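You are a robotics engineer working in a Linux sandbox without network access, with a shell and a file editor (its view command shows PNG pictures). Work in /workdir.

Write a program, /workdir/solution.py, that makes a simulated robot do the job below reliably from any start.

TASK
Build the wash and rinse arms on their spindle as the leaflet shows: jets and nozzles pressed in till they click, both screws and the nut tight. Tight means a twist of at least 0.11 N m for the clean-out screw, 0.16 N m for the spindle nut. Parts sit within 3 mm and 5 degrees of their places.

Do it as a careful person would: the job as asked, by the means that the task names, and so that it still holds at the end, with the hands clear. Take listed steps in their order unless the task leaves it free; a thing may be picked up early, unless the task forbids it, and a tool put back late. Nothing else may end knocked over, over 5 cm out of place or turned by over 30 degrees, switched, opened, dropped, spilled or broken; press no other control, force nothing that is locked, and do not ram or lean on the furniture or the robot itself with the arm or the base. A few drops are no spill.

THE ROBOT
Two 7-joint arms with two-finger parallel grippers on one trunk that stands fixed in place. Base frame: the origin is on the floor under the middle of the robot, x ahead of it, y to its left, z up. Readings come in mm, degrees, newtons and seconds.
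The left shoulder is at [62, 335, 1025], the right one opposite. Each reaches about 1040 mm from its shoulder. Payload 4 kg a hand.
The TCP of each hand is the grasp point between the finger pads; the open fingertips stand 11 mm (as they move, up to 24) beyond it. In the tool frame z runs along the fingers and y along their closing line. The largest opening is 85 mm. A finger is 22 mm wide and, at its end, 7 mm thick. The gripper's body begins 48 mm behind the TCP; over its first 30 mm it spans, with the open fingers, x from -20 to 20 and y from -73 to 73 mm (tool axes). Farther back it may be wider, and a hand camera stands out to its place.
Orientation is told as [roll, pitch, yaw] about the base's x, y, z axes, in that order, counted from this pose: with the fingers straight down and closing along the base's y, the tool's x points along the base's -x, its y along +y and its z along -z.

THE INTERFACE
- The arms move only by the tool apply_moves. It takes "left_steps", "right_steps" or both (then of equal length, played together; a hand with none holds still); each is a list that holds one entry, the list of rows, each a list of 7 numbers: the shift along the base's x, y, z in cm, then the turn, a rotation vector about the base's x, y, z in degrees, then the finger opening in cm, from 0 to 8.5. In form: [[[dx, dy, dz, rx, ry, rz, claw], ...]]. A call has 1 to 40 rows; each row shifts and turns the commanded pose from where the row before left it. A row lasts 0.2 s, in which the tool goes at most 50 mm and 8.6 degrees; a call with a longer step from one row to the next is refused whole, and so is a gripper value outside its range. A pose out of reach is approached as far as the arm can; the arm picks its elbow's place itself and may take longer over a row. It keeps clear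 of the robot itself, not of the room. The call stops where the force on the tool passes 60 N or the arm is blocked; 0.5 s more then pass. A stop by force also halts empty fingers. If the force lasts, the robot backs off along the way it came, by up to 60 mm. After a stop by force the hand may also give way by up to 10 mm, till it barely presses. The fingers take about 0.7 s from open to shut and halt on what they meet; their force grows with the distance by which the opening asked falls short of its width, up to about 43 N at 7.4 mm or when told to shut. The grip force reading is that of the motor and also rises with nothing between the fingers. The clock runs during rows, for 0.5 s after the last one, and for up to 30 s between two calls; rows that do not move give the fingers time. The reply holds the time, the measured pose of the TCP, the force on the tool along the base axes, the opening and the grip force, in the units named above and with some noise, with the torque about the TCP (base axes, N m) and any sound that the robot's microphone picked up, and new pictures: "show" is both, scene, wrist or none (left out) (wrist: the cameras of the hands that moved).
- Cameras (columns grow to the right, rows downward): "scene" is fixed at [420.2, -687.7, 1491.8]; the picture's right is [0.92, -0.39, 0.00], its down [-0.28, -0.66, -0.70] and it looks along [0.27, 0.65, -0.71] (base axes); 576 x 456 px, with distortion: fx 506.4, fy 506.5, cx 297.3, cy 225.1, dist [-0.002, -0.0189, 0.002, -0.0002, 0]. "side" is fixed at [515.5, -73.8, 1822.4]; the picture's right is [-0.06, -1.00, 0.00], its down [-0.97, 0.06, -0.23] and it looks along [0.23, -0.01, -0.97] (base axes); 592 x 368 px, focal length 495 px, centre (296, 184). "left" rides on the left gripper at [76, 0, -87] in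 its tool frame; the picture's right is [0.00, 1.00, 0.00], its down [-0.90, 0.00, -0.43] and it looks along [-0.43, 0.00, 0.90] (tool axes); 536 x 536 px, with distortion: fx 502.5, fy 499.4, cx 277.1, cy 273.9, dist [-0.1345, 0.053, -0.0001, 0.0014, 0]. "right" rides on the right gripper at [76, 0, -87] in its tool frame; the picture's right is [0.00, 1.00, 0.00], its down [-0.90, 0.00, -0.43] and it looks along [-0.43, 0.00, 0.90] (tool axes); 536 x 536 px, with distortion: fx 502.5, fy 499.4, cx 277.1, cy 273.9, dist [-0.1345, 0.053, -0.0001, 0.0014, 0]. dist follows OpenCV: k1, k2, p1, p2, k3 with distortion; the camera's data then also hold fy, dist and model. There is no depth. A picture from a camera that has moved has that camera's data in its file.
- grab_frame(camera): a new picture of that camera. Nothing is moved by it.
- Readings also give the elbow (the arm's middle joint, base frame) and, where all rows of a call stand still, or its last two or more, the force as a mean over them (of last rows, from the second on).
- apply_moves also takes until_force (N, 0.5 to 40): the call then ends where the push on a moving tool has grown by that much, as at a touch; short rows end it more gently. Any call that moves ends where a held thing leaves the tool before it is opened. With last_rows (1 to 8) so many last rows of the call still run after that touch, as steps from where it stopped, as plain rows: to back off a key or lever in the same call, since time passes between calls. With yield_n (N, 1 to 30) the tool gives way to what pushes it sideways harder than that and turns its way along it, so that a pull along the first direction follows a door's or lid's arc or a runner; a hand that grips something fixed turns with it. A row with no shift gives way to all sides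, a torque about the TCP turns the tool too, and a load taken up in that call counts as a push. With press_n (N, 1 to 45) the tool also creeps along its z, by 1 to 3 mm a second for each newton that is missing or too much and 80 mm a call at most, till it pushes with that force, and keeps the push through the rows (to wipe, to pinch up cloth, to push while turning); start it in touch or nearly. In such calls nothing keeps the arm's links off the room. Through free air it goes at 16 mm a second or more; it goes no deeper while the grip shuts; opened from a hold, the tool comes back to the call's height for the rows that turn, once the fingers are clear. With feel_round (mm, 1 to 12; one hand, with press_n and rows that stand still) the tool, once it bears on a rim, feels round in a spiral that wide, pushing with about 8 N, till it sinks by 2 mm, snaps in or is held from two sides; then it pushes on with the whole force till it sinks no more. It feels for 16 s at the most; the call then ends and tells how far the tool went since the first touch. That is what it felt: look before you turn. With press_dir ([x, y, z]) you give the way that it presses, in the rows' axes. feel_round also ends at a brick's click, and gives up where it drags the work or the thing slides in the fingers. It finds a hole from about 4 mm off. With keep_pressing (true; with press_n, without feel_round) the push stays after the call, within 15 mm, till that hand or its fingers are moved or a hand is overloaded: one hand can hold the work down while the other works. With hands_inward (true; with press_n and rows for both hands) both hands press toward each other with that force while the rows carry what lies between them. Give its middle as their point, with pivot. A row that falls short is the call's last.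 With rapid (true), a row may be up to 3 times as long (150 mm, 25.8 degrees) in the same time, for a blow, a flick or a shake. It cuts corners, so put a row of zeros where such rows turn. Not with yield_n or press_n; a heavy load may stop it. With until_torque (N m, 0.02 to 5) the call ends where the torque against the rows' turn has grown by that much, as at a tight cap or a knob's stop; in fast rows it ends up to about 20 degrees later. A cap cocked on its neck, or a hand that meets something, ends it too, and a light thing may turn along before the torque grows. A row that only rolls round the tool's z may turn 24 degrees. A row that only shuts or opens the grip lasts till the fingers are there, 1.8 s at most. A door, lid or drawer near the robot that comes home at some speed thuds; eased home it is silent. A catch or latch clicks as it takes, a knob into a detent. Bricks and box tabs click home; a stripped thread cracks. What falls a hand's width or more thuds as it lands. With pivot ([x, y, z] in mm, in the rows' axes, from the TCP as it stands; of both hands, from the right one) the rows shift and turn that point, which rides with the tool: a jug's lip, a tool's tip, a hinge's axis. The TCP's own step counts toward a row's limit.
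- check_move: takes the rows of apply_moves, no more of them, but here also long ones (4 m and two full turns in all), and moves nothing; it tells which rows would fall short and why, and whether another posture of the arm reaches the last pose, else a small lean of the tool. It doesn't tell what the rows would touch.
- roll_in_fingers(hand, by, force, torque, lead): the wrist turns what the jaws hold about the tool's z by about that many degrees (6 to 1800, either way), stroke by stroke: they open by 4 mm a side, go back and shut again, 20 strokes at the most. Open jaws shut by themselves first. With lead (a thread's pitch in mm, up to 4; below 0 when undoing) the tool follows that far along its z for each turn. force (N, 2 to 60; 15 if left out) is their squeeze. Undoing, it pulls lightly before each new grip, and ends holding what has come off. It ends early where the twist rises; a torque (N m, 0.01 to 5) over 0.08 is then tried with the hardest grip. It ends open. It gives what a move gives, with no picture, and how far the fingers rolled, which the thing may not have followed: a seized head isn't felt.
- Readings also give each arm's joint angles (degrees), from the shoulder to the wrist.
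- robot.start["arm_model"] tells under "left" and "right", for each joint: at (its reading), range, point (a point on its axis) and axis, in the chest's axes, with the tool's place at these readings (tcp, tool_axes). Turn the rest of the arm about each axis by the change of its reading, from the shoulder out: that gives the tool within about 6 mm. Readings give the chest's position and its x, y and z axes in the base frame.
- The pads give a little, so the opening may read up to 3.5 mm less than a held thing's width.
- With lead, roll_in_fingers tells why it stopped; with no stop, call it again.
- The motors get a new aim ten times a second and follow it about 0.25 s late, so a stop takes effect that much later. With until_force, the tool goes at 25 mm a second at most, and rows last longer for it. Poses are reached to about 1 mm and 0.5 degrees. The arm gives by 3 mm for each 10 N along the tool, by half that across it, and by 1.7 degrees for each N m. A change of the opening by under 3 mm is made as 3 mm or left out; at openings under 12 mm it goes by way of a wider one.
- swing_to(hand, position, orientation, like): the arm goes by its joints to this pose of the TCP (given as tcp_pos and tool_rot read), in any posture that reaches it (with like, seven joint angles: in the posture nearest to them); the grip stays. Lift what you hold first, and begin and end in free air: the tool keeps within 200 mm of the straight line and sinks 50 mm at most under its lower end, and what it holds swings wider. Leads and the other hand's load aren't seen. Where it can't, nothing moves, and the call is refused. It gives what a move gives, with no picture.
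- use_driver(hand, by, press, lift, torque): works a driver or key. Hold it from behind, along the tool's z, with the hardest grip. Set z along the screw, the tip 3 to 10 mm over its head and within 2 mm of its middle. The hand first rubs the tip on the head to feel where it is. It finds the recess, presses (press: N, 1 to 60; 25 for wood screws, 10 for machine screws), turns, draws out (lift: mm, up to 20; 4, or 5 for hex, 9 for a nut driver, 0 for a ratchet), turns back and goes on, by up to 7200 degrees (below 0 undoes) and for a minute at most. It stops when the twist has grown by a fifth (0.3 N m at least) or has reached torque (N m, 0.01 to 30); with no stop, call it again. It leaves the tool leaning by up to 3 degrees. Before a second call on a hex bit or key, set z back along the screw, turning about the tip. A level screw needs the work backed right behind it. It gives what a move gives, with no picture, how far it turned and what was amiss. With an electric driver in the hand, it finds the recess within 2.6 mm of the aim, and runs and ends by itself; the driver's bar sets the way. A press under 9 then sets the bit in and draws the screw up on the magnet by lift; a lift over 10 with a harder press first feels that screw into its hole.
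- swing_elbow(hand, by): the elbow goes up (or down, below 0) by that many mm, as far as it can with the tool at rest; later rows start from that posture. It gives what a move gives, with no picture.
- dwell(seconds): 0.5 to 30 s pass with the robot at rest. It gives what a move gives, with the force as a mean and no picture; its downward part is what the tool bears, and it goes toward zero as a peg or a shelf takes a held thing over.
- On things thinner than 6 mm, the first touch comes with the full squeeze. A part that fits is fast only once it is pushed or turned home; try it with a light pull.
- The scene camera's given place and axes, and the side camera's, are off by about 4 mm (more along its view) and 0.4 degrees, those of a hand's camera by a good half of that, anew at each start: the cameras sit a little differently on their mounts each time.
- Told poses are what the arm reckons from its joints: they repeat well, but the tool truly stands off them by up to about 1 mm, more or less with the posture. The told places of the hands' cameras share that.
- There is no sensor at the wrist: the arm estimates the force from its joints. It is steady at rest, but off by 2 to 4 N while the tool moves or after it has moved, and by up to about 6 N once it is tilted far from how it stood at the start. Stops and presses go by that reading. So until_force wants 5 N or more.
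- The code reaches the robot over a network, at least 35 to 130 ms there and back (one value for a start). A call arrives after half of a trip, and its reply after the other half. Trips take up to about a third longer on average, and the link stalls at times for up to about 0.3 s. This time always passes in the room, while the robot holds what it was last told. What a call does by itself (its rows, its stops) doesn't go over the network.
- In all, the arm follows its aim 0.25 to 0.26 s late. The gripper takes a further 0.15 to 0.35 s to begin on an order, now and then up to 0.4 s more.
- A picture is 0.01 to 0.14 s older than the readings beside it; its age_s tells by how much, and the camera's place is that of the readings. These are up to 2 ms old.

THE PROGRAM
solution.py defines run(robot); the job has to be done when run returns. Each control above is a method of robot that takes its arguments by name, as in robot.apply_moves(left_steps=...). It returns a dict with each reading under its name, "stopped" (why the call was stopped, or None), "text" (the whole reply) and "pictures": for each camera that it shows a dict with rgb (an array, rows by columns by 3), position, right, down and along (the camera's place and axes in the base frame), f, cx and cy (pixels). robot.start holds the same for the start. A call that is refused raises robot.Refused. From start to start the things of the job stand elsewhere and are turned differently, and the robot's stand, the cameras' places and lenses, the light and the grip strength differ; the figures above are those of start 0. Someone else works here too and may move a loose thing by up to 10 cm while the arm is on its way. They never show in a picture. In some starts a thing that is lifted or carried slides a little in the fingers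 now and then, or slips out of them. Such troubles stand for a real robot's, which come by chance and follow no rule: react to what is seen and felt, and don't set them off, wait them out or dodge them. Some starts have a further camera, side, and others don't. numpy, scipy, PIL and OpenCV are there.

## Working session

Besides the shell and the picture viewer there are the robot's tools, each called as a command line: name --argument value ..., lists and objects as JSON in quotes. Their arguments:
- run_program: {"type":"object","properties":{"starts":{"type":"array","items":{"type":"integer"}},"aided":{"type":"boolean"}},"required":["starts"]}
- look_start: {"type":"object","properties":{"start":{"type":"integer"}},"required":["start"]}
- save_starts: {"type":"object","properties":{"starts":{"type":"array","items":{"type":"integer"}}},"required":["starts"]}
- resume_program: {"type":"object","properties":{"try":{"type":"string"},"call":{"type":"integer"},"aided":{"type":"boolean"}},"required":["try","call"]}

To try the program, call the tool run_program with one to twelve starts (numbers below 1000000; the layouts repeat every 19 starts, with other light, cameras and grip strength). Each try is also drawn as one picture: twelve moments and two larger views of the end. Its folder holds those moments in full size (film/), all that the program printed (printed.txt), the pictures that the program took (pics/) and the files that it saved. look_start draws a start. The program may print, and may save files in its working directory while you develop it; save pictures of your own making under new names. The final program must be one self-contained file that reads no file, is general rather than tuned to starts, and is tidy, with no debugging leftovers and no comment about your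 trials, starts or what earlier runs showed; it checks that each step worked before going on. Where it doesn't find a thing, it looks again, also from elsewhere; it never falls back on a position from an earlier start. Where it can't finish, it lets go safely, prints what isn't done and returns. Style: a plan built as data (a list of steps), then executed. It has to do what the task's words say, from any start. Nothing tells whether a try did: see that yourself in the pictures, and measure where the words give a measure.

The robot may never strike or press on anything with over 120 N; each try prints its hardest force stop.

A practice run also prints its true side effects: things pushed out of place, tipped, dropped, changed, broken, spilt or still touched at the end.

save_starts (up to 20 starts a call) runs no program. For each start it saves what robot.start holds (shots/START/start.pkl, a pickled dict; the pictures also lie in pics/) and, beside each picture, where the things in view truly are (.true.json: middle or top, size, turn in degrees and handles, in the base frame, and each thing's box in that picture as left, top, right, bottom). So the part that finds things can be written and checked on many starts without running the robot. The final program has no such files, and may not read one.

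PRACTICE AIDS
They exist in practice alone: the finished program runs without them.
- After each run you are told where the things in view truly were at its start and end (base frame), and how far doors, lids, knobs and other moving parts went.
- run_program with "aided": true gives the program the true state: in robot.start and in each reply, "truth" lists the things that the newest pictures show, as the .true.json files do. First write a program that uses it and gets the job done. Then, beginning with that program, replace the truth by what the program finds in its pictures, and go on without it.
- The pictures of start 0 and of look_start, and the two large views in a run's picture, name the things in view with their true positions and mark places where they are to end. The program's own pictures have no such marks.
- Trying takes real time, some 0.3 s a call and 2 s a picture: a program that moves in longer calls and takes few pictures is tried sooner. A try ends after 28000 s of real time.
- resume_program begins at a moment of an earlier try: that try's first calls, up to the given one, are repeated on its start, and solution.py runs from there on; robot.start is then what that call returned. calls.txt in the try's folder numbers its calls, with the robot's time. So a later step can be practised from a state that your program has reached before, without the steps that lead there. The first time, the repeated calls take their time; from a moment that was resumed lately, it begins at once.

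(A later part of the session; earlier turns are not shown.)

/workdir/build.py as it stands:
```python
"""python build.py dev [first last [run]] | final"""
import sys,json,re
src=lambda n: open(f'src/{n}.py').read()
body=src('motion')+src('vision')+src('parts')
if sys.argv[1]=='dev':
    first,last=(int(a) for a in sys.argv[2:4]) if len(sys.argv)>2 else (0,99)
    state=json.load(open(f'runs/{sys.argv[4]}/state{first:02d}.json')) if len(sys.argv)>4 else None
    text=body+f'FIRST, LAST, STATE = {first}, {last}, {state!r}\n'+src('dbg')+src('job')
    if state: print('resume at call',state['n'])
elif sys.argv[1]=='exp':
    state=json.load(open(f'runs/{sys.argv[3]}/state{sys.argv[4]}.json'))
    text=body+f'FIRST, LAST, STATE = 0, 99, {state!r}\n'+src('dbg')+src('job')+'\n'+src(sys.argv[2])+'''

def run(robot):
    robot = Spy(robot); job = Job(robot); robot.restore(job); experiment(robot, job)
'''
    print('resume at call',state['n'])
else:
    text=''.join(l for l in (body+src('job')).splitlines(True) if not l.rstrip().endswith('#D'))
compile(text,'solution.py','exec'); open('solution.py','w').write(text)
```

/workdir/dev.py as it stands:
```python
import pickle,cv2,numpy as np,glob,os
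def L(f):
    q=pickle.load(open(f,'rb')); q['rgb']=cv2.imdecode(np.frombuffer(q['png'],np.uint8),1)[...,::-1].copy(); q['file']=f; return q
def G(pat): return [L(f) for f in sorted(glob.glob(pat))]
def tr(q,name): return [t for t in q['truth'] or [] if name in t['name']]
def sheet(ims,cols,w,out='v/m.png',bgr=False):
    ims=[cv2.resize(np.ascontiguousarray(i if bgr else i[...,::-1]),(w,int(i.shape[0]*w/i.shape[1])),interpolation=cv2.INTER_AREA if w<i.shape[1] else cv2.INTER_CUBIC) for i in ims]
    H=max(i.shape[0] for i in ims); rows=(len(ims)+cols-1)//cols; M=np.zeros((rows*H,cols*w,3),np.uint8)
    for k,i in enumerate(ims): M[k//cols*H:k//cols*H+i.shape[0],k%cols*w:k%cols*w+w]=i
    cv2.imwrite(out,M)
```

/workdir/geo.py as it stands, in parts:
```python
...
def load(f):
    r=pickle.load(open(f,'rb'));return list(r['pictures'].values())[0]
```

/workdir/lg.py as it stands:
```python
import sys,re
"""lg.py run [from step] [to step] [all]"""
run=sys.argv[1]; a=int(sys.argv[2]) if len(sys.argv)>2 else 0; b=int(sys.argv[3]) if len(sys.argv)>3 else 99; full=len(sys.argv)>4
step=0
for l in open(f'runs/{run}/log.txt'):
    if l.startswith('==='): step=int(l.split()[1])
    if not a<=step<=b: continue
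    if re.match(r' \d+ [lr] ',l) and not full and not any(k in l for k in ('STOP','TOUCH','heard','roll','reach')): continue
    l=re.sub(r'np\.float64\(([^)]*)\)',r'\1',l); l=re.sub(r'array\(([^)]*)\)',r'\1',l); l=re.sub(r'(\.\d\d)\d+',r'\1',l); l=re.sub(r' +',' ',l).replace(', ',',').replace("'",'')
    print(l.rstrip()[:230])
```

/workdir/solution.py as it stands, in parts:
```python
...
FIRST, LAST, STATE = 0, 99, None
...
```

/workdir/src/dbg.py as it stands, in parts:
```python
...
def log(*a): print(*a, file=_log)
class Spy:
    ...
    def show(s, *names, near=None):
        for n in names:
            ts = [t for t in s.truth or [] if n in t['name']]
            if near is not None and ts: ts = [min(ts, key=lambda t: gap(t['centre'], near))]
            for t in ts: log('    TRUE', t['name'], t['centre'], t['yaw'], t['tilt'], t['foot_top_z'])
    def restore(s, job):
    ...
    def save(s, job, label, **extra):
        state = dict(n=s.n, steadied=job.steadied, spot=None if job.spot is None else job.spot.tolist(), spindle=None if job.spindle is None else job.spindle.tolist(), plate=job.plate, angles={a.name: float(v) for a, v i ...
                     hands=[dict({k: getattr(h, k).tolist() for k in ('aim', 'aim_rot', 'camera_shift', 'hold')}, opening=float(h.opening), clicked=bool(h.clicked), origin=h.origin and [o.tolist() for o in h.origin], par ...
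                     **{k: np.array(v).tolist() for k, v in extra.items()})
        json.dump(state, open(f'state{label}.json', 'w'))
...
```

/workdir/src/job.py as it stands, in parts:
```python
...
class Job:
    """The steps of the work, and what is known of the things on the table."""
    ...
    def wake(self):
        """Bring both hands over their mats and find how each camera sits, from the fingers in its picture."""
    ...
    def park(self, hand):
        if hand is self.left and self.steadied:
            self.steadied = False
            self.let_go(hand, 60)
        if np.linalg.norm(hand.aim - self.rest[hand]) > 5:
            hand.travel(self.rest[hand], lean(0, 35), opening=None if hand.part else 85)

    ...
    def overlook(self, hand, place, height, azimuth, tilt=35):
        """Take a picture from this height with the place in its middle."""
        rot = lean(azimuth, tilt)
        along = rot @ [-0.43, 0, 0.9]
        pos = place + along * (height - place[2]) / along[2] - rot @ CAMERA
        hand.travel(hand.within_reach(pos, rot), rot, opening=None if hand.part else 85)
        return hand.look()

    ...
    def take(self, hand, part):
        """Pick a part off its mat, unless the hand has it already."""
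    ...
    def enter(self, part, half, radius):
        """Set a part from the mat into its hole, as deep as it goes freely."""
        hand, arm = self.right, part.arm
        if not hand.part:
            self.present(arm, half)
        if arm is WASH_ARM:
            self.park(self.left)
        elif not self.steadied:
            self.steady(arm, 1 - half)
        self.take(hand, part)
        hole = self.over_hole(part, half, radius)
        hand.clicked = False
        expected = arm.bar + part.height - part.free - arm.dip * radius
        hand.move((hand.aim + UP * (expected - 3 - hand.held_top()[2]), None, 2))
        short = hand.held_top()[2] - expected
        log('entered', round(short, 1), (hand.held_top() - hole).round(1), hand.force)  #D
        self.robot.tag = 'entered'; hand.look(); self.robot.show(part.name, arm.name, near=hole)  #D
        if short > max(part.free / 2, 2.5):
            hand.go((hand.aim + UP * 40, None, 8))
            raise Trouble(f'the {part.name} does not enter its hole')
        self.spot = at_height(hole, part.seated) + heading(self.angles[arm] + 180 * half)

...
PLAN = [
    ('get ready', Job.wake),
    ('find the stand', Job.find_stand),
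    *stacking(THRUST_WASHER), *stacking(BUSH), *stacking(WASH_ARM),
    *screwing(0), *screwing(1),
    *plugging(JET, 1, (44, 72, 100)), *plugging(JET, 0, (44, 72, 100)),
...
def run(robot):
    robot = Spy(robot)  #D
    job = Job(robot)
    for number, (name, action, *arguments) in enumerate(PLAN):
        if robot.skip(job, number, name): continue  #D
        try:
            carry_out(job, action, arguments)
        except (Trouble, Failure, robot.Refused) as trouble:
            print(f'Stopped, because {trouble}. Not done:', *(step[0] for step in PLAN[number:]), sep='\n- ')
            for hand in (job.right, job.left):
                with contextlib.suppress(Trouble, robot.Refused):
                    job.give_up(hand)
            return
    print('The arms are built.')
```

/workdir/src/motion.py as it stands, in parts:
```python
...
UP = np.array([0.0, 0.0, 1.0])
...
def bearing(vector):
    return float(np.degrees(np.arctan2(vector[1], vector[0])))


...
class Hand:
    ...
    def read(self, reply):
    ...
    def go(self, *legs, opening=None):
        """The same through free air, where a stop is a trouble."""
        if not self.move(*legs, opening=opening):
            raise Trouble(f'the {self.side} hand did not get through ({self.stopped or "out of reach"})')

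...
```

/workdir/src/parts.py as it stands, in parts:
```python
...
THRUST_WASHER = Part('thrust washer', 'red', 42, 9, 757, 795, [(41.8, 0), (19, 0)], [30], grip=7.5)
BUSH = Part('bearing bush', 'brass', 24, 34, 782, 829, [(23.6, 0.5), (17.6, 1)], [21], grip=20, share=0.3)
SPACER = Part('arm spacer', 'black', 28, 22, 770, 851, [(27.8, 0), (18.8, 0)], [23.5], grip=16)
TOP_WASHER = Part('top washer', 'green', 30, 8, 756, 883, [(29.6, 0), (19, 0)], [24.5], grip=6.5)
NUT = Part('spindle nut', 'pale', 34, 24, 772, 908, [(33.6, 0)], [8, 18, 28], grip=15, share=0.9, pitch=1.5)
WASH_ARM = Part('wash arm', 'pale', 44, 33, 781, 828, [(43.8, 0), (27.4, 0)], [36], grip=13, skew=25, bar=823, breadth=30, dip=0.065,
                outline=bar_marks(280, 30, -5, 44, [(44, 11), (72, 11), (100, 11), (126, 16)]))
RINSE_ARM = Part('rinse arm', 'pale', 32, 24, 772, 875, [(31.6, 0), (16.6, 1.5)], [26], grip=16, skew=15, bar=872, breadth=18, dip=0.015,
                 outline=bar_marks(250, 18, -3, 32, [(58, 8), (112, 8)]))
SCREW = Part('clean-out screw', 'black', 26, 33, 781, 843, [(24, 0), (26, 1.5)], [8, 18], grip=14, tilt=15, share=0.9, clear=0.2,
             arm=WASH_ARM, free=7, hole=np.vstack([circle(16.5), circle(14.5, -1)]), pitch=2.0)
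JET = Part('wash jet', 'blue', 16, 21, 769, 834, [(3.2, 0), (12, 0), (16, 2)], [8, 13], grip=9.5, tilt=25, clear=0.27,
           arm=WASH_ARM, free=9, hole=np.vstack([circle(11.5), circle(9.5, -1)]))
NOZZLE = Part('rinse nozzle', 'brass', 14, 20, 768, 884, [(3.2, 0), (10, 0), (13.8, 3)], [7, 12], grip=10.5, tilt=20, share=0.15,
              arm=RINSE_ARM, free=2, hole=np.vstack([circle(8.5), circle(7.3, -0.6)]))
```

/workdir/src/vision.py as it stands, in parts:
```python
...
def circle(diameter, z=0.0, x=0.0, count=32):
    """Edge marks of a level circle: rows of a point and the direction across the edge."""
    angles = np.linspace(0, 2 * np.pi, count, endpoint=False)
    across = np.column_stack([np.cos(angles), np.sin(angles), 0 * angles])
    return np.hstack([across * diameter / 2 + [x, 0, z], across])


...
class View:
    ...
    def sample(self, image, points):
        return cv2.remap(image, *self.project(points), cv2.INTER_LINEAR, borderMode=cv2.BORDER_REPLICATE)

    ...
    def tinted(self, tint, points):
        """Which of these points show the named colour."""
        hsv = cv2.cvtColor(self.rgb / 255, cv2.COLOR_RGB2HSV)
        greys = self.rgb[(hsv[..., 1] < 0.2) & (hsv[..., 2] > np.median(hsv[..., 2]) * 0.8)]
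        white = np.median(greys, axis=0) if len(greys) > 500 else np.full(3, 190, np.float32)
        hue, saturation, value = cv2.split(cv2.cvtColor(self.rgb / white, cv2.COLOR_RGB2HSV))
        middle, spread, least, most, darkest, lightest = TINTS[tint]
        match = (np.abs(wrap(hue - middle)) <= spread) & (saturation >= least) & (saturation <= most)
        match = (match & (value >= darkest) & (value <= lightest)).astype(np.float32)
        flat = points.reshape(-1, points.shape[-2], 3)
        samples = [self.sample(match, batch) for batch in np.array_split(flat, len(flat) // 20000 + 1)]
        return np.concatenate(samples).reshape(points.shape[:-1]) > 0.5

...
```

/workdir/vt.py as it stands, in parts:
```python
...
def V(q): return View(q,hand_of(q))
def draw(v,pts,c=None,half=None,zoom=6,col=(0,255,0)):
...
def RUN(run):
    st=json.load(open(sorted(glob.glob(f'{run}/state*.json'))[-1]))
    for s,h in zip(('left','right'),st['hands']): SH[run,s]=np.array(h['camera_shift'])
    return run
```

```bash
cd /workdir && python lg.py 024_start104 36 37 all | cut -c1-190 | grep -v 'TRUE' | sed 's/ t[0-9.]*\/[0-9]*//; s/Tz[-0-9.]*//' | sed -n 19,62p; grep -m2 -n "blocked" -A0 runs/024_start104/log.txt | cut -c1-400; grep -n "blocked" runs/024_start104/calls.txt | head -3; sed -n 1,5p runs/024_start104/calls.txt
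```

```text
 572 r 1 [821.3,-177.1,909.4] [0.1,20.1,-167.9] F[0.8,0.8,7.8]  w0.0
 573 r 1 [821.3,-176.9,909.2] [0.2,20.4,-167.9] F[0.5,0.1,10.7]  w0.0
 574 r 1 [820.9,-177.1,909.1] [0.2,20.8,-168.0] F[2.6,0.8,14.0]  w0.0
 575 r 1 [821.1,-177.0,908.9] [0.2,21.0,-167.9] F[1.3,0.5,17.7]  w0.0
 576 r 1 [820.9,-177.0,908.7] [0.2,21.3,-167.9] F[2.3,0.7,21.1]  w0.0
 577 r 1 [821.0,-176.9,908.7] [0.2,21.5,-167.9] F[1.0,0.3,25.2]  w0.0
 578 r 1 [820.8,-176.9,908.5] [0.1,21.9,-167.9] F[1.2,1.2,27.6]  w0.0
 579 r 1 [820.7,-177.1,908.4] [0.1,22.2,-168.0] F[2.8,1.3,29.9]  w0.0
 580 r 1 [820.5,-177.3,908.8] [-0.1,22.7,-168.1] F[-1.1,1.3,4.4]  w0.0 STOP hand): the arm was blocked; the commanded pose is
 581 r 3 [820.7,-177.9,932.3] [0.0,22.7,-168.1] F[0.4,0.2,1.4]  w0.0
CLICKED False
TROUBLE the rinse nozzle does not click
 583 r 1 [821.4,-177.1,924.0] [0.0,20.0,-168.1] F[0.0,-0.4,1.8]  w0.0
 584 r 9 [821.7,-177.2,909.2] [0.0,20.0,-168.1] F[1.0,-0.5,5.1]  w0.0
 585 r 1 [821.4,-177.4,908.8] [0.0,20.4,-168.1] F[2.1,-0.4,7.7]  w0.0
 586 r 1 [821.3,-177.4,908.7] [-0.1,20.7,-168.1] F[2.5,0.2,11.1]  w0.0
 587 r 1 [821.3,-177.5,908.6] [0.0,20.9,-168.1] F[2.0,-0.7,14.6]  w0.0
 588 r 1 [821.1,-177.5,908.5] [0.0,21.3,-168.1] F[2.8,-0.7,17.7]  w0.0
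 589 r 1 [821.0,-177.5,908.4] [0.0,21.5,-168.1] F[3.0,-0.2,21.0]  w0.0
 590 r 1 [821.0,-177.5,908.4] [0.0,21.8,-168.0] F[2.1,-1.0,24.4]  w0.0
 591 r 1 [820.9,-177.5,908.3] [0.0,22.0,-168.1] F[2.1,-0.6,27.9]  w0.0
 592 r 1 [820.6,-177.3,908.2] [0.0,22.4,-168.1] F[2.4,-0.8,31.0]  w0.0
 593 r 1 [820.7,-177.4,908.7] [-0.1,22.7,-168.1] F[0.2,0.7,4.6]  w0.0 STOP hand): the arm was blocked; the commanded pose is
 594 r 3 [820.7,-177.3,933.0] [0.0,22.7,-168.1] F[1.0,1.0,-0.4]  w0.0
CLICKED False
TROUBLE the rinse nozzle does not click
 596 r 1 [821.8,-176.8,923.4] [0.3,20.0,-167.9] F[1.2,0.2,1.5]  w0.0
 597 r 9 [821.3,-177.2,909.0] [0.3,20.1,-168.0] F[1.5,0.4,2.7]  w0.0
 598 r 1 [821.4,-177.1,908.8] [0.3,20.4,-167.9] F[0.8,0.5,7.4]  w0.0
 599 r 1 [821.4,-177.2,908.7] [0.1,20.4,-168.0] F[1.2,0.1,9.6]  w0.0
 600 r 1 [821.1,-177.3,908.6] [0.1,20.7,-168.1] F[2.5,-0.1,13.2]  w0.0
 601 r 1 [821.0,-177.3,908.6] [0.1,21.0,-168.0] F[1.8,0.5,17.0]  w0.0
 602 r 1 [820.9,-177.3,908.5] [0.1,21.3,-168.0] F[1.8,-0.4,20.7]  w0.0
 603 r 1 [821.0,-177.0,908.3] [0.1,21.5,-168.0] F[1.9,0.3,24.2]  w0.0
 604 r 1 [820.8,-177.0,908.3] [0.1,21.9,-168.0] F[2.0,-0.1,27.1]  w0.0
 605 r 1 [820.7,-177.1,908.2] [0.1,22.1,-168.0] F[2.0,0.3,30.7]  w0.0
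 606 r 1 [820.7,-177.1,908.8] [0.1,22.5,-168.0] F[0.5,0.6,3.8]  w0.0 STOP hand): the arm was blocked; the commanded pose is
 607 r 3 [820.9,-177.4,932.4] [0.1,22.5,-168.0] F[0.8,0.9,0.6]  w0.0
CLICKED False
TROUBLE the rinse nozzle does not click
 609 r 1 [820.8,-177.2,932.8] [0.1,22.5,-168.0] F[1.0,0.9,0.3]  w10.0
 610 r 3 [821.0,-177.2,961.2] [0.1,22.4,-168.0] F[0.6,-0.3,0.5]  w10.0
 611 r 9 [600.2,-345.6,1029.6] [-0.2,35.1,-180.0] F[1.1,-0.2,1.1]  w85.2
 612 l 1 [730.3,4.3,892.1] [0.1,34.7,116.3] F[-1.8,1.8,-0.3]  w28.0
787: 523 r 1  [799.4, -127.8, 911.5] [0.2, 17.4, -164.2] F[-0.3, 1.7, 3.3] Tz0.09 w0.0 t932.1/1599  STOP hand): the arm was blocked; the commanded pose is 
--
863: 580 r 1  [820.5, -177.3, 908.8] [-0.1, 22.7, -168.1] F[-1.1, 1.3, 4.4] Tz-0.01 w0.0 t985.4/1774  STOP hand): the arm was blocked; the commanded pose is 
1 7.7 s swing_to
2 8.4 s apply_moves
3 8.5 s grab_frame
4 9.3 s apply_moves
5 9.3 s grab_frame
```

```bash
cd /workdir && ls runs/024_start104/p5[4-9]*pkl runs/024_start104/p6*pkl; cat > x.py <<'E'
from vt import *
ims=[]
for run,ns,spot in (('runs/024_start104',(549,554,566,582,595,608),[818.57,-176.73,878]),('runs/024_start102',(484,488,498,508,527,542),[752.4,-117.1,878])):
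    RUN(run)
    for n in ns:
        q=G(f'{run}/p{n}_*.pkl')[0]; v=V(q)
        ims.append(draw(v,np.array(spot)+circle(8.5,-6)[:,:3],c=spot,half=70))
sheet(ims,6,300)
E
python x.py
```

```text
runs/024_start104/p540_r_survey.pkl
runs/024_start104/p542_r_near.pkl
runs/024_start104/p547_r_held.pkl
runs/024_start104/p549_r_hole.pkl
runs/024_start104/p554_r_entered.pkl
runs/024_start104/p566_r_pressed.pkl
runs/024_start104/p567_r_held.pkl
runs/024_start104/p582_r_done.pkl
runs/024_start104/p595_r_done.pkl
runs/024_start104/p608_r_done.pkl
```

View /workdir/v/m.png

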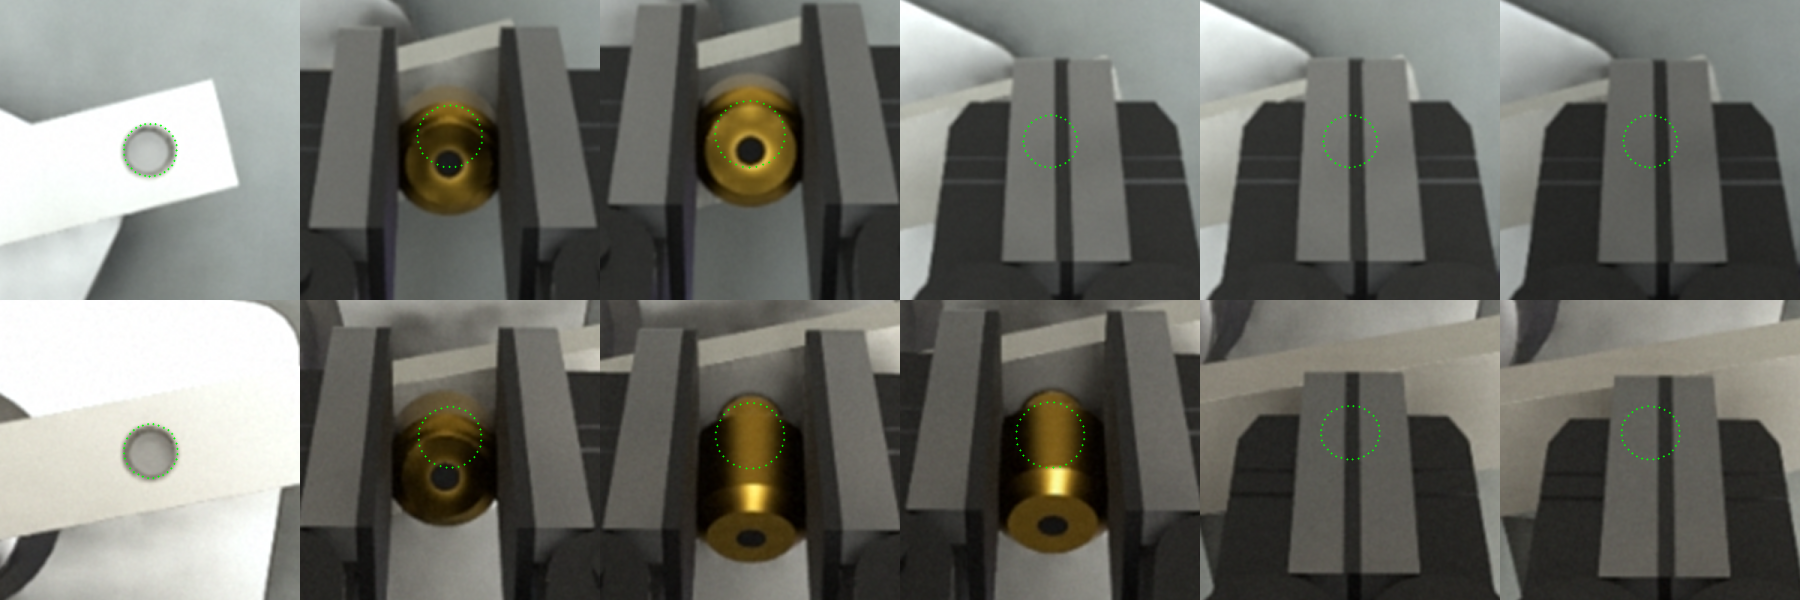

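```bash
cd /workdir && for s in 103 104 106 100 101; do echo "== $s"; python lg.py 024_start$s 12 23 | grep -E '^(entered|pressed|CLICKED|TROUBLE|miss|hole|held)' | sed -E 's/^hole \[[^]]*\] [-0-9.]* ([0-9.]*) \[[^]]*\] (\[[^]]*\]) ([0-9.]*)/H\2/; s/^held wash jet shift (\[[^]]*\]) ([0-9.]*).*/h\1/; s/^pressed (\w*) \[[^]]* ([-0-9.]*) ?\] .*/p\1 \2/; s/^entered (.*\]) \[.*/E\1/; s/CLICKED True/OK\n/; s/TROUBLE.*/TROUBLE\n/; s/ 0\. ?\]/]/g' | tr '\n' ' ' | sed 's/OK /OK\n/g; s/TROUBLE /TROUBLE\n/g'; echo; done | cut -c1-200
```

```text
== 103
h[0.1 0.16] h[-0.04 -0.35] H[0. 0.1] miss [-0.68 0.38 24. ] E1.7 [-0.4 -0.1 10.8] pTrue 17.5 OK
 h[ 0.24 -0.24] h[-0.65 0.1] H[ 0.3 -0.] miss [-0.12 -0.13 23.41] E5.9 [-1.2 -0.8 13.2] TROUBLE
 h[ 0.55 -0.33] H[ 0.3 -0.2] miss [-0.14 0.44 24.11] E-0.1 [-1.1 -0.5 7.2] pTrue 4.7 OK
 h[-0.1 -0.] h[-0.22 -0.52] H[ 0.3 -0.1] miss [-0.03 -0.29 23.79] E4.4 [-1. -0.4 9.9] pTrue 24.6 OK
 h[-0.16 -0.34] h[0.06 0.15] H[ 0. -0.1] miss [ 0.04 -0.03 24.1 ] E2.1 [ 0.1 -0.2 11.2] pTrue 18.9 OK
 h[0.16 0.34] h[-0.22 -0.53] H[0.2 0.2] miss [ 0.63 0.29 23.3 ] E5.8 [-0.9 -0.6 13.1] TROUBLE
 h[-0.19 -0.29] H[0. 0.3] miss [-0.08 0.68 23.99] E5.9 [-0.8 -0.1 13.2] TROUBLE
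 h[-0.05 0.28] H[0.2 0.1] miss [ 0.09 0.17 23.89] E-0.7 [-2.1 -0.8 6.6] pTrue 5.7 OK
 h[ 0.64 -0.24] h[-0.34 0.21] H[0. 0.2] miss [-0.25 -0.43 23.9 ] E4.7 [-1.5 0.2 10.2] TROUBLE
 h[ 0.16 -0.24] H[-0.2 -0.2] miss [-0.6 0.53 23.91] E4.7 [-0.7 -0.4 10.2] TROUBLE
 h[0.26 0.22] H[-0.1 0.1] miss [4.00e-02 1.00e-02 2.37e+01] E4.2 [-1.3 -0.3 9.7] pTrue 24.2 OK
 
== 104
h[-0.24 0.46] h[-0.42 -0.27] H[-0.5 0.2] miss [ 0.2 -0.05 24.7 ] E1.3 [ 0.1 -0.6 10.4] pTrue 25.7 OK
 h[0.64 0.5] h[-0.42 -0.17] H[-0. 0.3] miss [ 0.12 0.03 23.2 ] E5.7 [-0.9 0. 13. ] TROUBLE
 h[0.94 0.25] H[0. 0.4] miss [-0.54 0.29 24.1 ] E0.4 [-1. -0. 7.7] pTrue 21.5 OK
 h[0.4 0.24] h[-0.2 0.33] H[0.4 0.1] miss [ 9.00e-02 -2.00e-02 2.41e+01] E4.2 [-1. -0.6 9.7] pTrue 30.6 OK
 h[0.18 0.1] h[-0.01 0.26] H[-0.5 -0.4] miss [-1.80e-01 2.00e-02 2.37e+01] E2.2 [ 0.4 0.4 11.3] pTrue 27.6 OK
 h[0.16 0.3] h[-0.01 0.26] H[-0.1 -0.2] miss [-0.09 -0.04 23.6 ] E0.8 [-0.2 0.4 8.1] pTrue 20.2 OK
 h[0.3 0.46] h[-0.51 -0.41] H[-0.4 0.1] miss [-0.55 0.32 24.5 ] E4.0 [-1.9 0.3 9.5] pFalse 30.6 h[0.31 0.38] pTrue 28.5 OK
 
== 106
h[-0. 0.1] h[-1.23 0.29] H[-0.1 0.2] miss [-0.39 -0.07 23.61] E6.8 [-0.3 0.8 15.9] TROUBLE
 h[-0.08 0.55] H[0.1 0.] miss [-0.21 -0.05 24.31] E6.5 [-1.2 0.4 15.6] TROUBLE
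 h[ 0.25 -0.33] H[0. 0.3] miss [ 0.67 -0.72 24.71] E0.8 [-1.2 -0. 9.9] pTrue 20.6 OK
 h[0.1 0.3] h[ 0.15 -0.05] H[-0.1 -0.] miss [ 0.09 0.19 24.2 ] E0.2 [-1.9 0.1 7.5] pTrue 23.9 OK
 h[-0.24 -0.06] h[ 0.41 -0.03] H[0.1 0.] miss [ 0.19 -0.16 24.2 ] E-0.7 [-1.7 -0.7 4.8] pTrue 18.8 OK
 h[ 0.56 -0.1] TROUBLE
 TROUBLE
 h[0.06 0.06] h[ 0.4 -0.06] H[ 0. -0.1] miss [-0.29 -0.03 24.2 ] E2.0 [ 0.1 0.3 11.1] pTrue 30.4 OK
 h[ 0.46 -0.16] h[0.01 0.25] H[0. 0.] miss [-0.3 0.27 23.91] E0.2 [-1.4 0.5 7.5] pTrue 7.5 OK
 TROUBLE
 TROUBLE
 TROUBLE
 
== 100
h[0.24 0.16] h[-0.12 0.12] H[0.7 0.3] miss [ 0.13 0.11 23.9 ] E2.0 [-0.3 -0.3 11.1] pTrue  OK
 h[0.09 0.3] h[ 0.12 -0.12] H[0.4 0.] miss [ 0.03 0.14 23.7 ] E1.0 [-0.3 -0.6 8.3] pTrue 17.4 OK
 h[ 0.4 -0.] h[-0.06 0.02] H[-0.1 -0.1] miss [ 0.04 -1.08 23.1 ] E0.6 [-0.2 -0.2 6.1] pTrue 22.6 OK
 h[0.16 0.16] h[-0.53 0.02] H[0.2 0.2] miss [ 0.16 0.52 24.21] E1.9 [-0.3 -0.2 11. ] pTrue  OK
 h[0.34 0.07] h[-0.21 -0.09] H[-0.2 -0.2] miss [ 0.26 0.04 24.3 ] E1.0 [-0.7 0.1 8.3] pTrue 14.1 OK
 h[0.4 0.24] h[-0.18 0.14] H[-0.1 -0.1] miss [-0.09 0.14 23.21] E1.0 [-0.4 0.1 6.5] pTrue 26.7 OK
 
== 101
h[0.06 0.24] h[ 0.37 -0.76] H[0.2 0.2] miss [-2.00e-02 2.20e-01 2.42e+01] E1.9 [-0.5 0.1 11. ] pTrue 20.1 OK
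 h[-0.3 0.06] h[ 0.28 -0.36] H[0.2 0.3] miss [-0.32 -0.73 24.21] E-0.3 [-0.9 -0.1 7. ] pTrue 19.7 OK
 h[0.1 0.1] h[-0.08 -0.03] H[0.2 0.5] miss [ 0.03 -0.09 24.4 ] E-0.9 [-1.4 0. 4.6] pTrue 20.5 OK
 h[ 0.56 -0.06] h[-0.37 -0.1] H[ 0.3 -0.3] miss [ 0.48 -0.12 24.11] E2.1 [ 0.1 0.1 11.2] pTrue 19.8 OK
 h[-0.16 0.46] h[ 0.09 -0.4] H[0.3 0.3] miss [-0.4 -0.5 23.8] E1.1 [-0.8 0.2 8.4] pTrue 25.5 OK
 h[-0.07 0.86] h[-0.04 -1.11] H[0. 0.3] miss [-0.44 -0.44 24.19] E0.5 [-0.7 0. 6. ] pTrue 16.9 OK
 
```

```bash
cd /workdir && python lg.py 024_start105 8 11 | grep -v TRUE | cut -c1-160 | tail -12; python lg.py 024_start101 36 44 | grep -E '^(arm|plate|TROUBLE|===| TRUE (wash|rinse) arm)' | cut -c1-100 | tail -62
```

```text
arm wash arm -43.9 0.42 expected -45.2
plate [717.1 -99.8 786. ] -78.4 0.38
arm wash arm 22.0 0.42 expected 19.8
find clean-out screw [([791.1,-418.9],0,0.43)]
near [ 790.29 -419.97 781. ] 0.0 0.3 0.15
TROUBLE the clean-out screw is not where it was seen
find clean-out screw [([791.2,-418.6],0,0.44)]
near [ 790.09 -419.84 781. ] 0.0 0.31 0.05
TROUBLE the clean-out screw is not where it was seen
find clean-out screw [([791.1,-418.6],0,0.44)]
near [ 790.65 -418.73 781. ] 0.0 0.3 0.15
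TROUBLE the clean-out screw is not where it was seen
plate [706.6 -60.8 786. ] -64.0 0.37
arm wash arm -241.3 0.28 expected -244.0
 TRUE wash arm [708.0,-61.0,811.0] -64.0 0 [795.0,828.0]
arm rinse arm 295.8 0.43 expected 296.0
 TRUE rinse arm [708.0,-62.0,863.0] -64.0 0 [851.0,875.0]
TROUBLE the arms do not line up
plate [706.7 -60.7 786. ] -64.1 0.37
arm wash arm -241.3 0.27 expected -241.3
 TRUE wash arm [708.0,-61.0,811.0] -64.0 0 [795.0,828.0]
arm rinse arm 295.9 0.43 expected 295.8
 TRUE rinse arm [708.0,-62.0,863.0] -64.0 0 [851.0,875.0]
plate [706.9 -61.3 786. ] -64.1 0.33
arm wash arm -244.1 0.34 expected -241.3
 TRUE wash arm [708.0,-61.0,811.0] -64.0 0 [795.0,828.0]
arm rinse arm 268.0 0.45 expected 267.9
 TRUE rinse arm [708.0,-62.0,863.0] -92.0 0 [851.0,875.0]
plate [707.1 -61.2 786. ] -64.2 0.33
arm wash arm -246.8 0.32 expected -246.9
 TRUE wash arm [708.0,-61.0,811.0] -67.0 0 [795.0,828.0]
arm rinse arm 267.9 0.45 expected 268.0
 TRUE rinse arm [708.0,-62.0,863.0] -92.0 0 [851.0,875.0]
plate [706.7 -60.9 786. ] -63.9 0.31
arm wash arm -247.1 0.33 expected -246.8
 TRUE wash arm [708.0,-61.0,811.0] -67.0 0 [795.0,828.0]
arm rinse arm 185.3 0.39 expected 186.5
 TRUE rinse arm [707.0,-62.0,863.0] -175.0 0 [851.0,875.0]
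plate [706.6 -60.8 786. ] -64.0 0.31
arm wash arm -244.5 0.33 expected -244.5
 TRUE wash arm [708.0,-61.0,811.0] -65.0 0 [795.0,828.0]
arm rinse arm 185.2 0.39 expected 185.3
 TRUE rinse arm [707.0,-62.0,863.0] -175.0 0 [851.0,875.0]
plate [706.7 -60.8 786. ] -64.1 0.37
arm wash arm -240.6 0.26 expected -244.5
 TRUE wash arm [708.0,-61.0,811.0] -65.0 0 [795.0,828.0]
arm rinse arm 115.8 0.44 expected 116.0
 TRUE rinse arm [708.0,-62.0,863.0] 116.0 0 [851.0,875.0]
plate [706.9 -61.5 786. ] -64.0 0.33
arm wash arm -244.7 0.34 expected -240.6
 TRUE wash arm [708.0,-61.0,811.0] -65.0 0 [795.0,828.0]
arm rinse arm 88.0 0.46 expected 87.9
 TRUE rinse arm [708.0,-62.0,863.0] 88.0 0 [851.0,875.0]
plate [707.2 -61.5 786. ] -64.1 0.33
arm wash arm -248.0 0.33 expected -248.2
 TRUE wash arm [708.0,-61.0,811.0] -68.0 0 [795.0,828.0]
arm rinse arm 87.9 0.45 expected 88.0
 TRUE rinse arm [708.0,-62.0,863.0] 88.0 0 [851.0,875.0]
plate [706.5 -60.6 786. ] -62.9 0.29
arm wash arm -248.1 0.34 expected -248.0
 TRUE wash arm [708.0,-61.0,811.0] -68.0 0 [795.0,828.0]
arm rinse arm 5.0 0.39 expected 6.0
 TRUE rinse arm [707.0,-62.0,863.0] 5.0 0 [851.0,875.0]
plate [706.5 -60.8 786. ] -63.9 0.31
arm wash arm -244.3 0.33 expected -244.2
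 TRUE wash arm [708.0,-61.0,811.0] -64.0 0 [795.0,828.0]
arm rinse arm 5.1 0.4 expected 5.0
 TRUE rinse arm [707.0,-62.0,863.0] 5.0 0 [851.0,875.0]
plate [706.5 -60.6 786. ] -64.0 0.37
arm wash arm -241.3 0.27 expected -244.3
 TRUE wash arm [708.0,-61.0,811.0] -64.0 0 [795.0,828.0]
arm rinse arm -64.5 0.43 expected -63.9
 TRUE rinse arm [708.0,-62.0,863.0] -65.0 0 [851.0,875.0]
TROUBLE the arms do not line up
```

```bash
cd /workdir && cat > x.py <<'E'
from vt import *
run=RUN('runs/024_start105')
fs=sorted(glob.glob(run+'/p*_r_near.pkl'))
ims=[]
for f in fs[:2]:
    q=L(f); v=V(q); ims.append(q['rgb'])
fs=sorted(glob.glob(run+'/p*_r_survey.pkl')); ims.append(L(fs[-1])['rgb'])
sheet(ims,3,500)
p=np.array([790.2,-419.9,781]); c=v.sample(v.rgb,(p+SCREW.face)[None])[0]; print(c.mean(0), np.median(v.rgb.reshape(-1,3),0))
hsv = cv2.cvtColor(v.rgb / 255, cv2.COLOR_RGB2HSV); greys = v.rgb[(hsv[..., 1] < 0.2) & (hsv[..., 2] > np.median(hsv[..., 2]) * 0.8)]; print(len(greys),np.median(greys,0))
E
python x.py
```

```text
[9.45664   7.2310057 5.586914 ] [91. 67. 83.]
126533 [127. 118. 105.]
```

View /workdir/v/m.png

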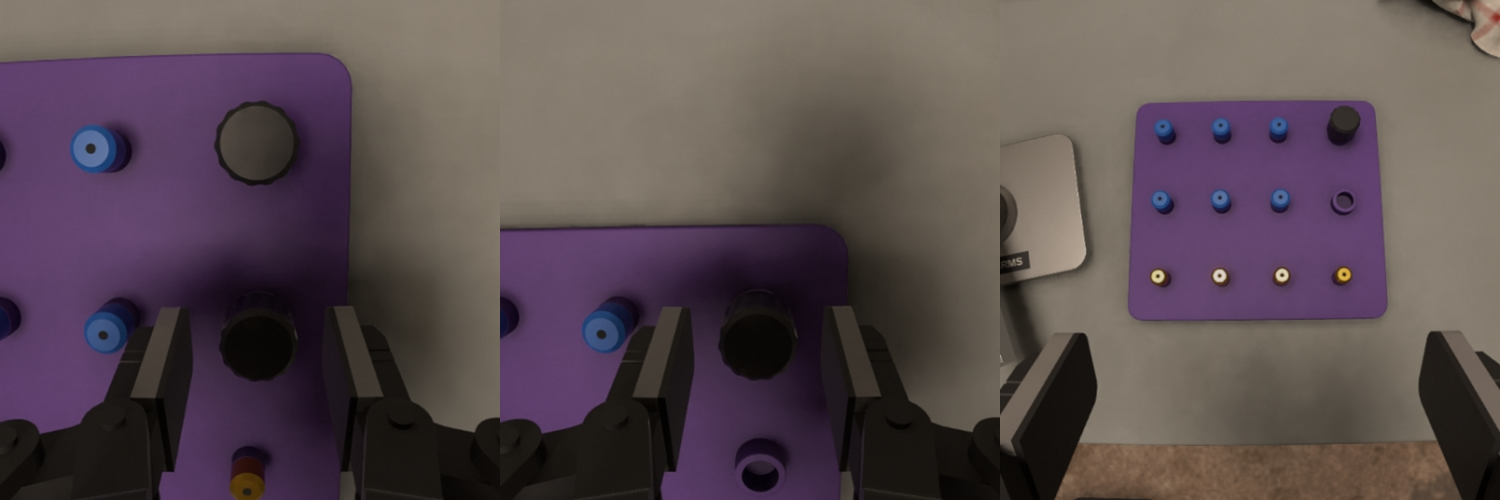

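```bash
cd /workdir && for s in 100 101 102 103 104 105 106 107; do grep -n -B3 -A0 "left the tool\|thud" runs/024_start$s/log.txt | grep -E '^[0-9]+[-:] [0-9]+ [lr]' | sed -E "s/^/$s /; s/F\[[^]]*\] Tz[-0-9.]*//" | cut -c1-190; done; grep -h "held .* shift" runs/024_start*/log.txt | awk '{gsub(/\[|\]/," "); print}' | awk '{n=NF; for(i=1;i<=n;i++) if($i=="shift"){x=$(i+1);y=$(i+2); if (x*x+y*y>1.5) print $0}}' | cut -c1-100
```

```text
100 82- 58 l 1  [816.4, 214.9, 809.7] [0.1, 35.0, 109.2]  w54.5 t91.3/96  
100 83- 59 l 5 {'until_force': 9} [816.3, 215.0, 792.3] [0.1, 35.0, 109.2]  w54.5 t92.9/97  
100 84- 60 l 1  [816.1, 215.3, 792.7] [0.1, 35.1, 108.9]  w43.5 t94.8/100  
100 85: 61 l 6  [817.0, 215.7, 831.4] [0.0, 35.1, 108.9]  w33.2 t96.3/102  STOP e held thing left the tool; the commanded pose is 
100 513- 333 l 6  [743.0, 223.6, 827.7] [0.3, 35.1, 99.2]  w30.8 t676.3/921  
100 516: 335 l 14  [738.7, 161.9, 990.2] [0.0, 34.9, 110.0]  w0.0 t678.3/923 heard: thud STOP e held thing left the tool; the commanded pose is 
102 777- 516 r 1  [759.8, -116.1, 914.2] [0.0, 11.1, -162.7]  w0.0 t914.6/1656  
102 778- 517 r 1  [759.6, -116.2, 913.8] [-0.1, 11.3, -162.7]  w0.0 t915.5/1660  
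102 779- 518 r 1  [755.3, -118.0, 896.2] [0.0, 10.2, -162.5]  w0.0 t916.3/1663  
102 780: 519 r 1  [756.3, -117.2, 896.1] [0.1, 10.2, -162.5]  w0.0 t917.2/1668 heard: thud 
104 49- 35 l 1  [608.0, 280.7, 812.1] [-0.1, 34.9, -180.0]  w34.0 t56.1/59  
104 50- 36 l 6 {'until_force': 9} [607.7, 281.2, 787.6] [-0.1, 34.9, -180.0]  w34.0 t57.8/60  
104 51- 37 l 1  [607.7, 281.1, 787.5] [-0.1, 34.9, -180.0]  w23.2 t59.2/62  
104 52: 38 l 6  [607.9, 280.4, 832.4] [-0.1, 34.9, -180.0]  w0.0 t60.8/64  STOP e held thing left the tool; the commanded pose is 
106 393- 253 r 6  [787.5, -315.2, 831.9] [0.1, 25.0, -179.9]  w16.1 t582.8/801  
106 396: 255 r 12  [787.4, -315.5, 952.5] [0.1, 25.0, -180.0]  w0.0 t584.2/804  STOP e held thing left the tool; the commanded pose is 
106 483- 312 r 2  [678.2, -375.4, 799.3] [0.0, 25.1, -179.7]  w26.0 t650.3/891  
106 484- 313 r 4 {'until_force': 9} [679.4, -375.7, 786.2] [0.0, 25.1, 179.7]  w26.0 t651.8/892  
106 485: 314 r 1  [681.1, -375.7, 792.7] [0.1, 25.5, 179.8]  w0.0 t653.7/895  STOP e held thing left the tool; the commanded pose is 
106 492- 319 r 2  [675.3, -378.5, 799.5] [-0.2, 25.0, -180.0]  w26.0 t660.6/901  
106 493- 320 r 4 {'until_force': 9} [675.6, -377.4, 787.3] [0.3, 25.1, -179.7]  w26.0 t662.8/903  
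106 494- 321 r 1  [676.1, -380.1, 791.7] [0.6, 25.3, -179.7]  w0.0 t664.2/905  
106 495: 322 r 5  [674.8, -374.5, 820.2] [-0.3, 24.9, 179.8]  w0.0 t665.9/907  STOP e held thing left the tool; the commanded pose is 
107 354- 228 r 2  [788.1, -314.5, 799.1] [-0.2, 25.0, -179.9]  w25.7 t531.8/723  
107 355- 229 r 4 {'until_force': 9} [787.7, -315.0, 786.2] [-0.1, 25.0, -179.9]  w25.7 t533.1/724  
107 356- 230 r 1  [788.5, -315.7, 786.2] [-0.1, 25.0, -179.9]  w16.1 t534.5/725  
107 357: 231 r 6  [788.9, -314.9, 831.4] [-0.1, 25.0, -179.9]  w0.0 t536.5/728  STOP e held thing left the tool; the commanded pose is 
held clean-out screw shift  1.36 0.09 0.    0.38   725.7 -420.7  825.9 
held clean-out screw shift  -1.45 -0.62  0.    0.41   561.4 -135.1  885.6 
held clean-out screw shift  1.36 0.08 0.    0.37   790.7 -418.9  825.9 
held clean-out screw shift  -1.42 -0.53  0.    0.38   543.6 -137.   885.9 
held rinse nozzle shift  -1.51  0.55  0.    0.45   758.3 -160.6  878.  
held spindle nut shift   1.02 -0.95  0.    0.34  679.2 148.4 818.1 
held spindle nut shift  -1.82 -0.28  0.    0.41  677.8 -45.2 935.4 
held clean-out screw shift  -1.49 -0.43  0.    0.38   560.2 -142.1  886.3 
held clean-out screw shift  -1.38 -0.48  0.    0.39   561.  -142.8  885.9 
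held rinse nozzle shift  -2.03 -0.04  0.    0.32   747.9 -119.1  880.6 
held rinse nozzle shift  -1.51  0.33  0.    0.45   761.4 -106.5  880.7 
held rinse nozzle shift  -1.44  0.2   0.    0.44   785.4 -154.7  877.9 
held clean-out screw shift  1.6  0.38 0.    0.31   726.2 -419.3  825.8 
held clean-out screw shift  1.44 0.21 0.    0.35   791.2 -419.3  826.  
held rinse arm shift  -1.64  0.08  0.    0.37  766.7 -75.  935.5 
held wash arm shift  1.05 0.7  0.    0.64  718.  -99.5 944.3 
held wash arm shift  -1.28 -0.01  0.    0.56   741.8 -119.2  947.4 
held clean-out screw shift  -1.17 -0.45  0.    0.38   571.9 -177.9  885.6 
held wash jet shift  -1.23  0.29  0.    0.48   669.5 -141.   873.5 
held clean-out screw shift  1.34 0.5  0.    0.34   791.  -419.3  827.4 
held clean-out screw shift  -1.16 -0.45  0.    0.38   552.4 -131.9  886.1 
```

```bash
cd /workdir && python - <<'E'
import re
s=open('build.py').read()
s=s.replace("""    state=json.load(open(f'runs/{sys.argv[3]}/state{sys.argv[4]}.json'))
    text=body+f'FIRST, LAST, STATE = 0, 99""","""    state=json.load(open(f'runs/{sys.argv[3]}/state{sys.argv[4]}.json')) if len(sys.argv)>3 else None
    text=body+f'FIRST, LAST, STATE = 0, 99""").replace("job = Job(robot); robot.restore(job); experiment","job = Job(robot); STATE and robot.restore(job); experiment").replace("""'''
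    print('resume at call',state['n'])""","""'''
    if state: print('resume at call',state['n'])""")
open('build.py','w').write(s)
s=open('src/vision.py').read()
s=s.replace("(saturation >= least) & (saturation <= most)\n","(saturation >= least) & (saturation * value <= most * (value + 0.1))\n")
open('src/vision.py','w').write(s)
s=open('src/job.py').read()
s=s.replace("if short > max(part.free / 2, 2.5):","if short > max(part.free - 1.5, 3.5):")
s=s.replace("""            print(f'Stopped, because {trouble}. Not done:', *(step[0] for step in PLAN[number:]), sep='\\n- ')
""","""            print(f'Stopped at {number}, because {trouble}.'); PLAN[number:] = []  #D
            print(f'Stopped, because {trouble}. Not done:', *(step[0] for step in PLAN[number:]), sep='\\n- ')
""")
open('src/job.py','w').write(s)
E
cat > src/e3.py <<'E'
def experiment(robot, job):
    rng = np.random.default_rng(int(abs(robot.start['left_tcp_pos'][0] * 10)))
    job.wake()
    for hand, parts in ((job.right, [NOZZLE, JET, SCREW, JET, NOZZLE, JET, NOZZLE, SCREW]), (job.left, [THRUST_WASHER, BUSH, WASH_ARM, SPACER, RINSE_ARM, TOP_WASHER, NUT])):
        for part in parts:
            try:
                job.take(hand, part)
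                h = rng.uniform(-20, 110)
                hand.go((hand.aim + UP * h, None, 40))
                hand.part = None
                log('DROP', part.name, round(h + 45), hand.origin[0].round())
                hand.go(opening=part.diameter + 8)
            except Trouble as t:
                log('TROUBLE', t); hand.part = None
        sign = 1 if hand is job.left else -1
        mat = np.array([720, 260 if sign > 0 else -340, 748.])
        robot.tag = 'hunt'
        for off in ([0, 0, 0], [0, 220, 0], [0, -220, 0], [180, 0, 0]):
            try: job.overlook(hand, mat + off, 1130, bearing(mat + off - hand.shoulder))
            except Trouble as t: log('TROUBLE', t)
        job.park(hand)
    robot.tag = 'scene'
    robot.grab_frame(camera='scene')
    robot.show('')
    robot.save(job, '50')
E
python build.py exp e3
```

```text
(no output)
```

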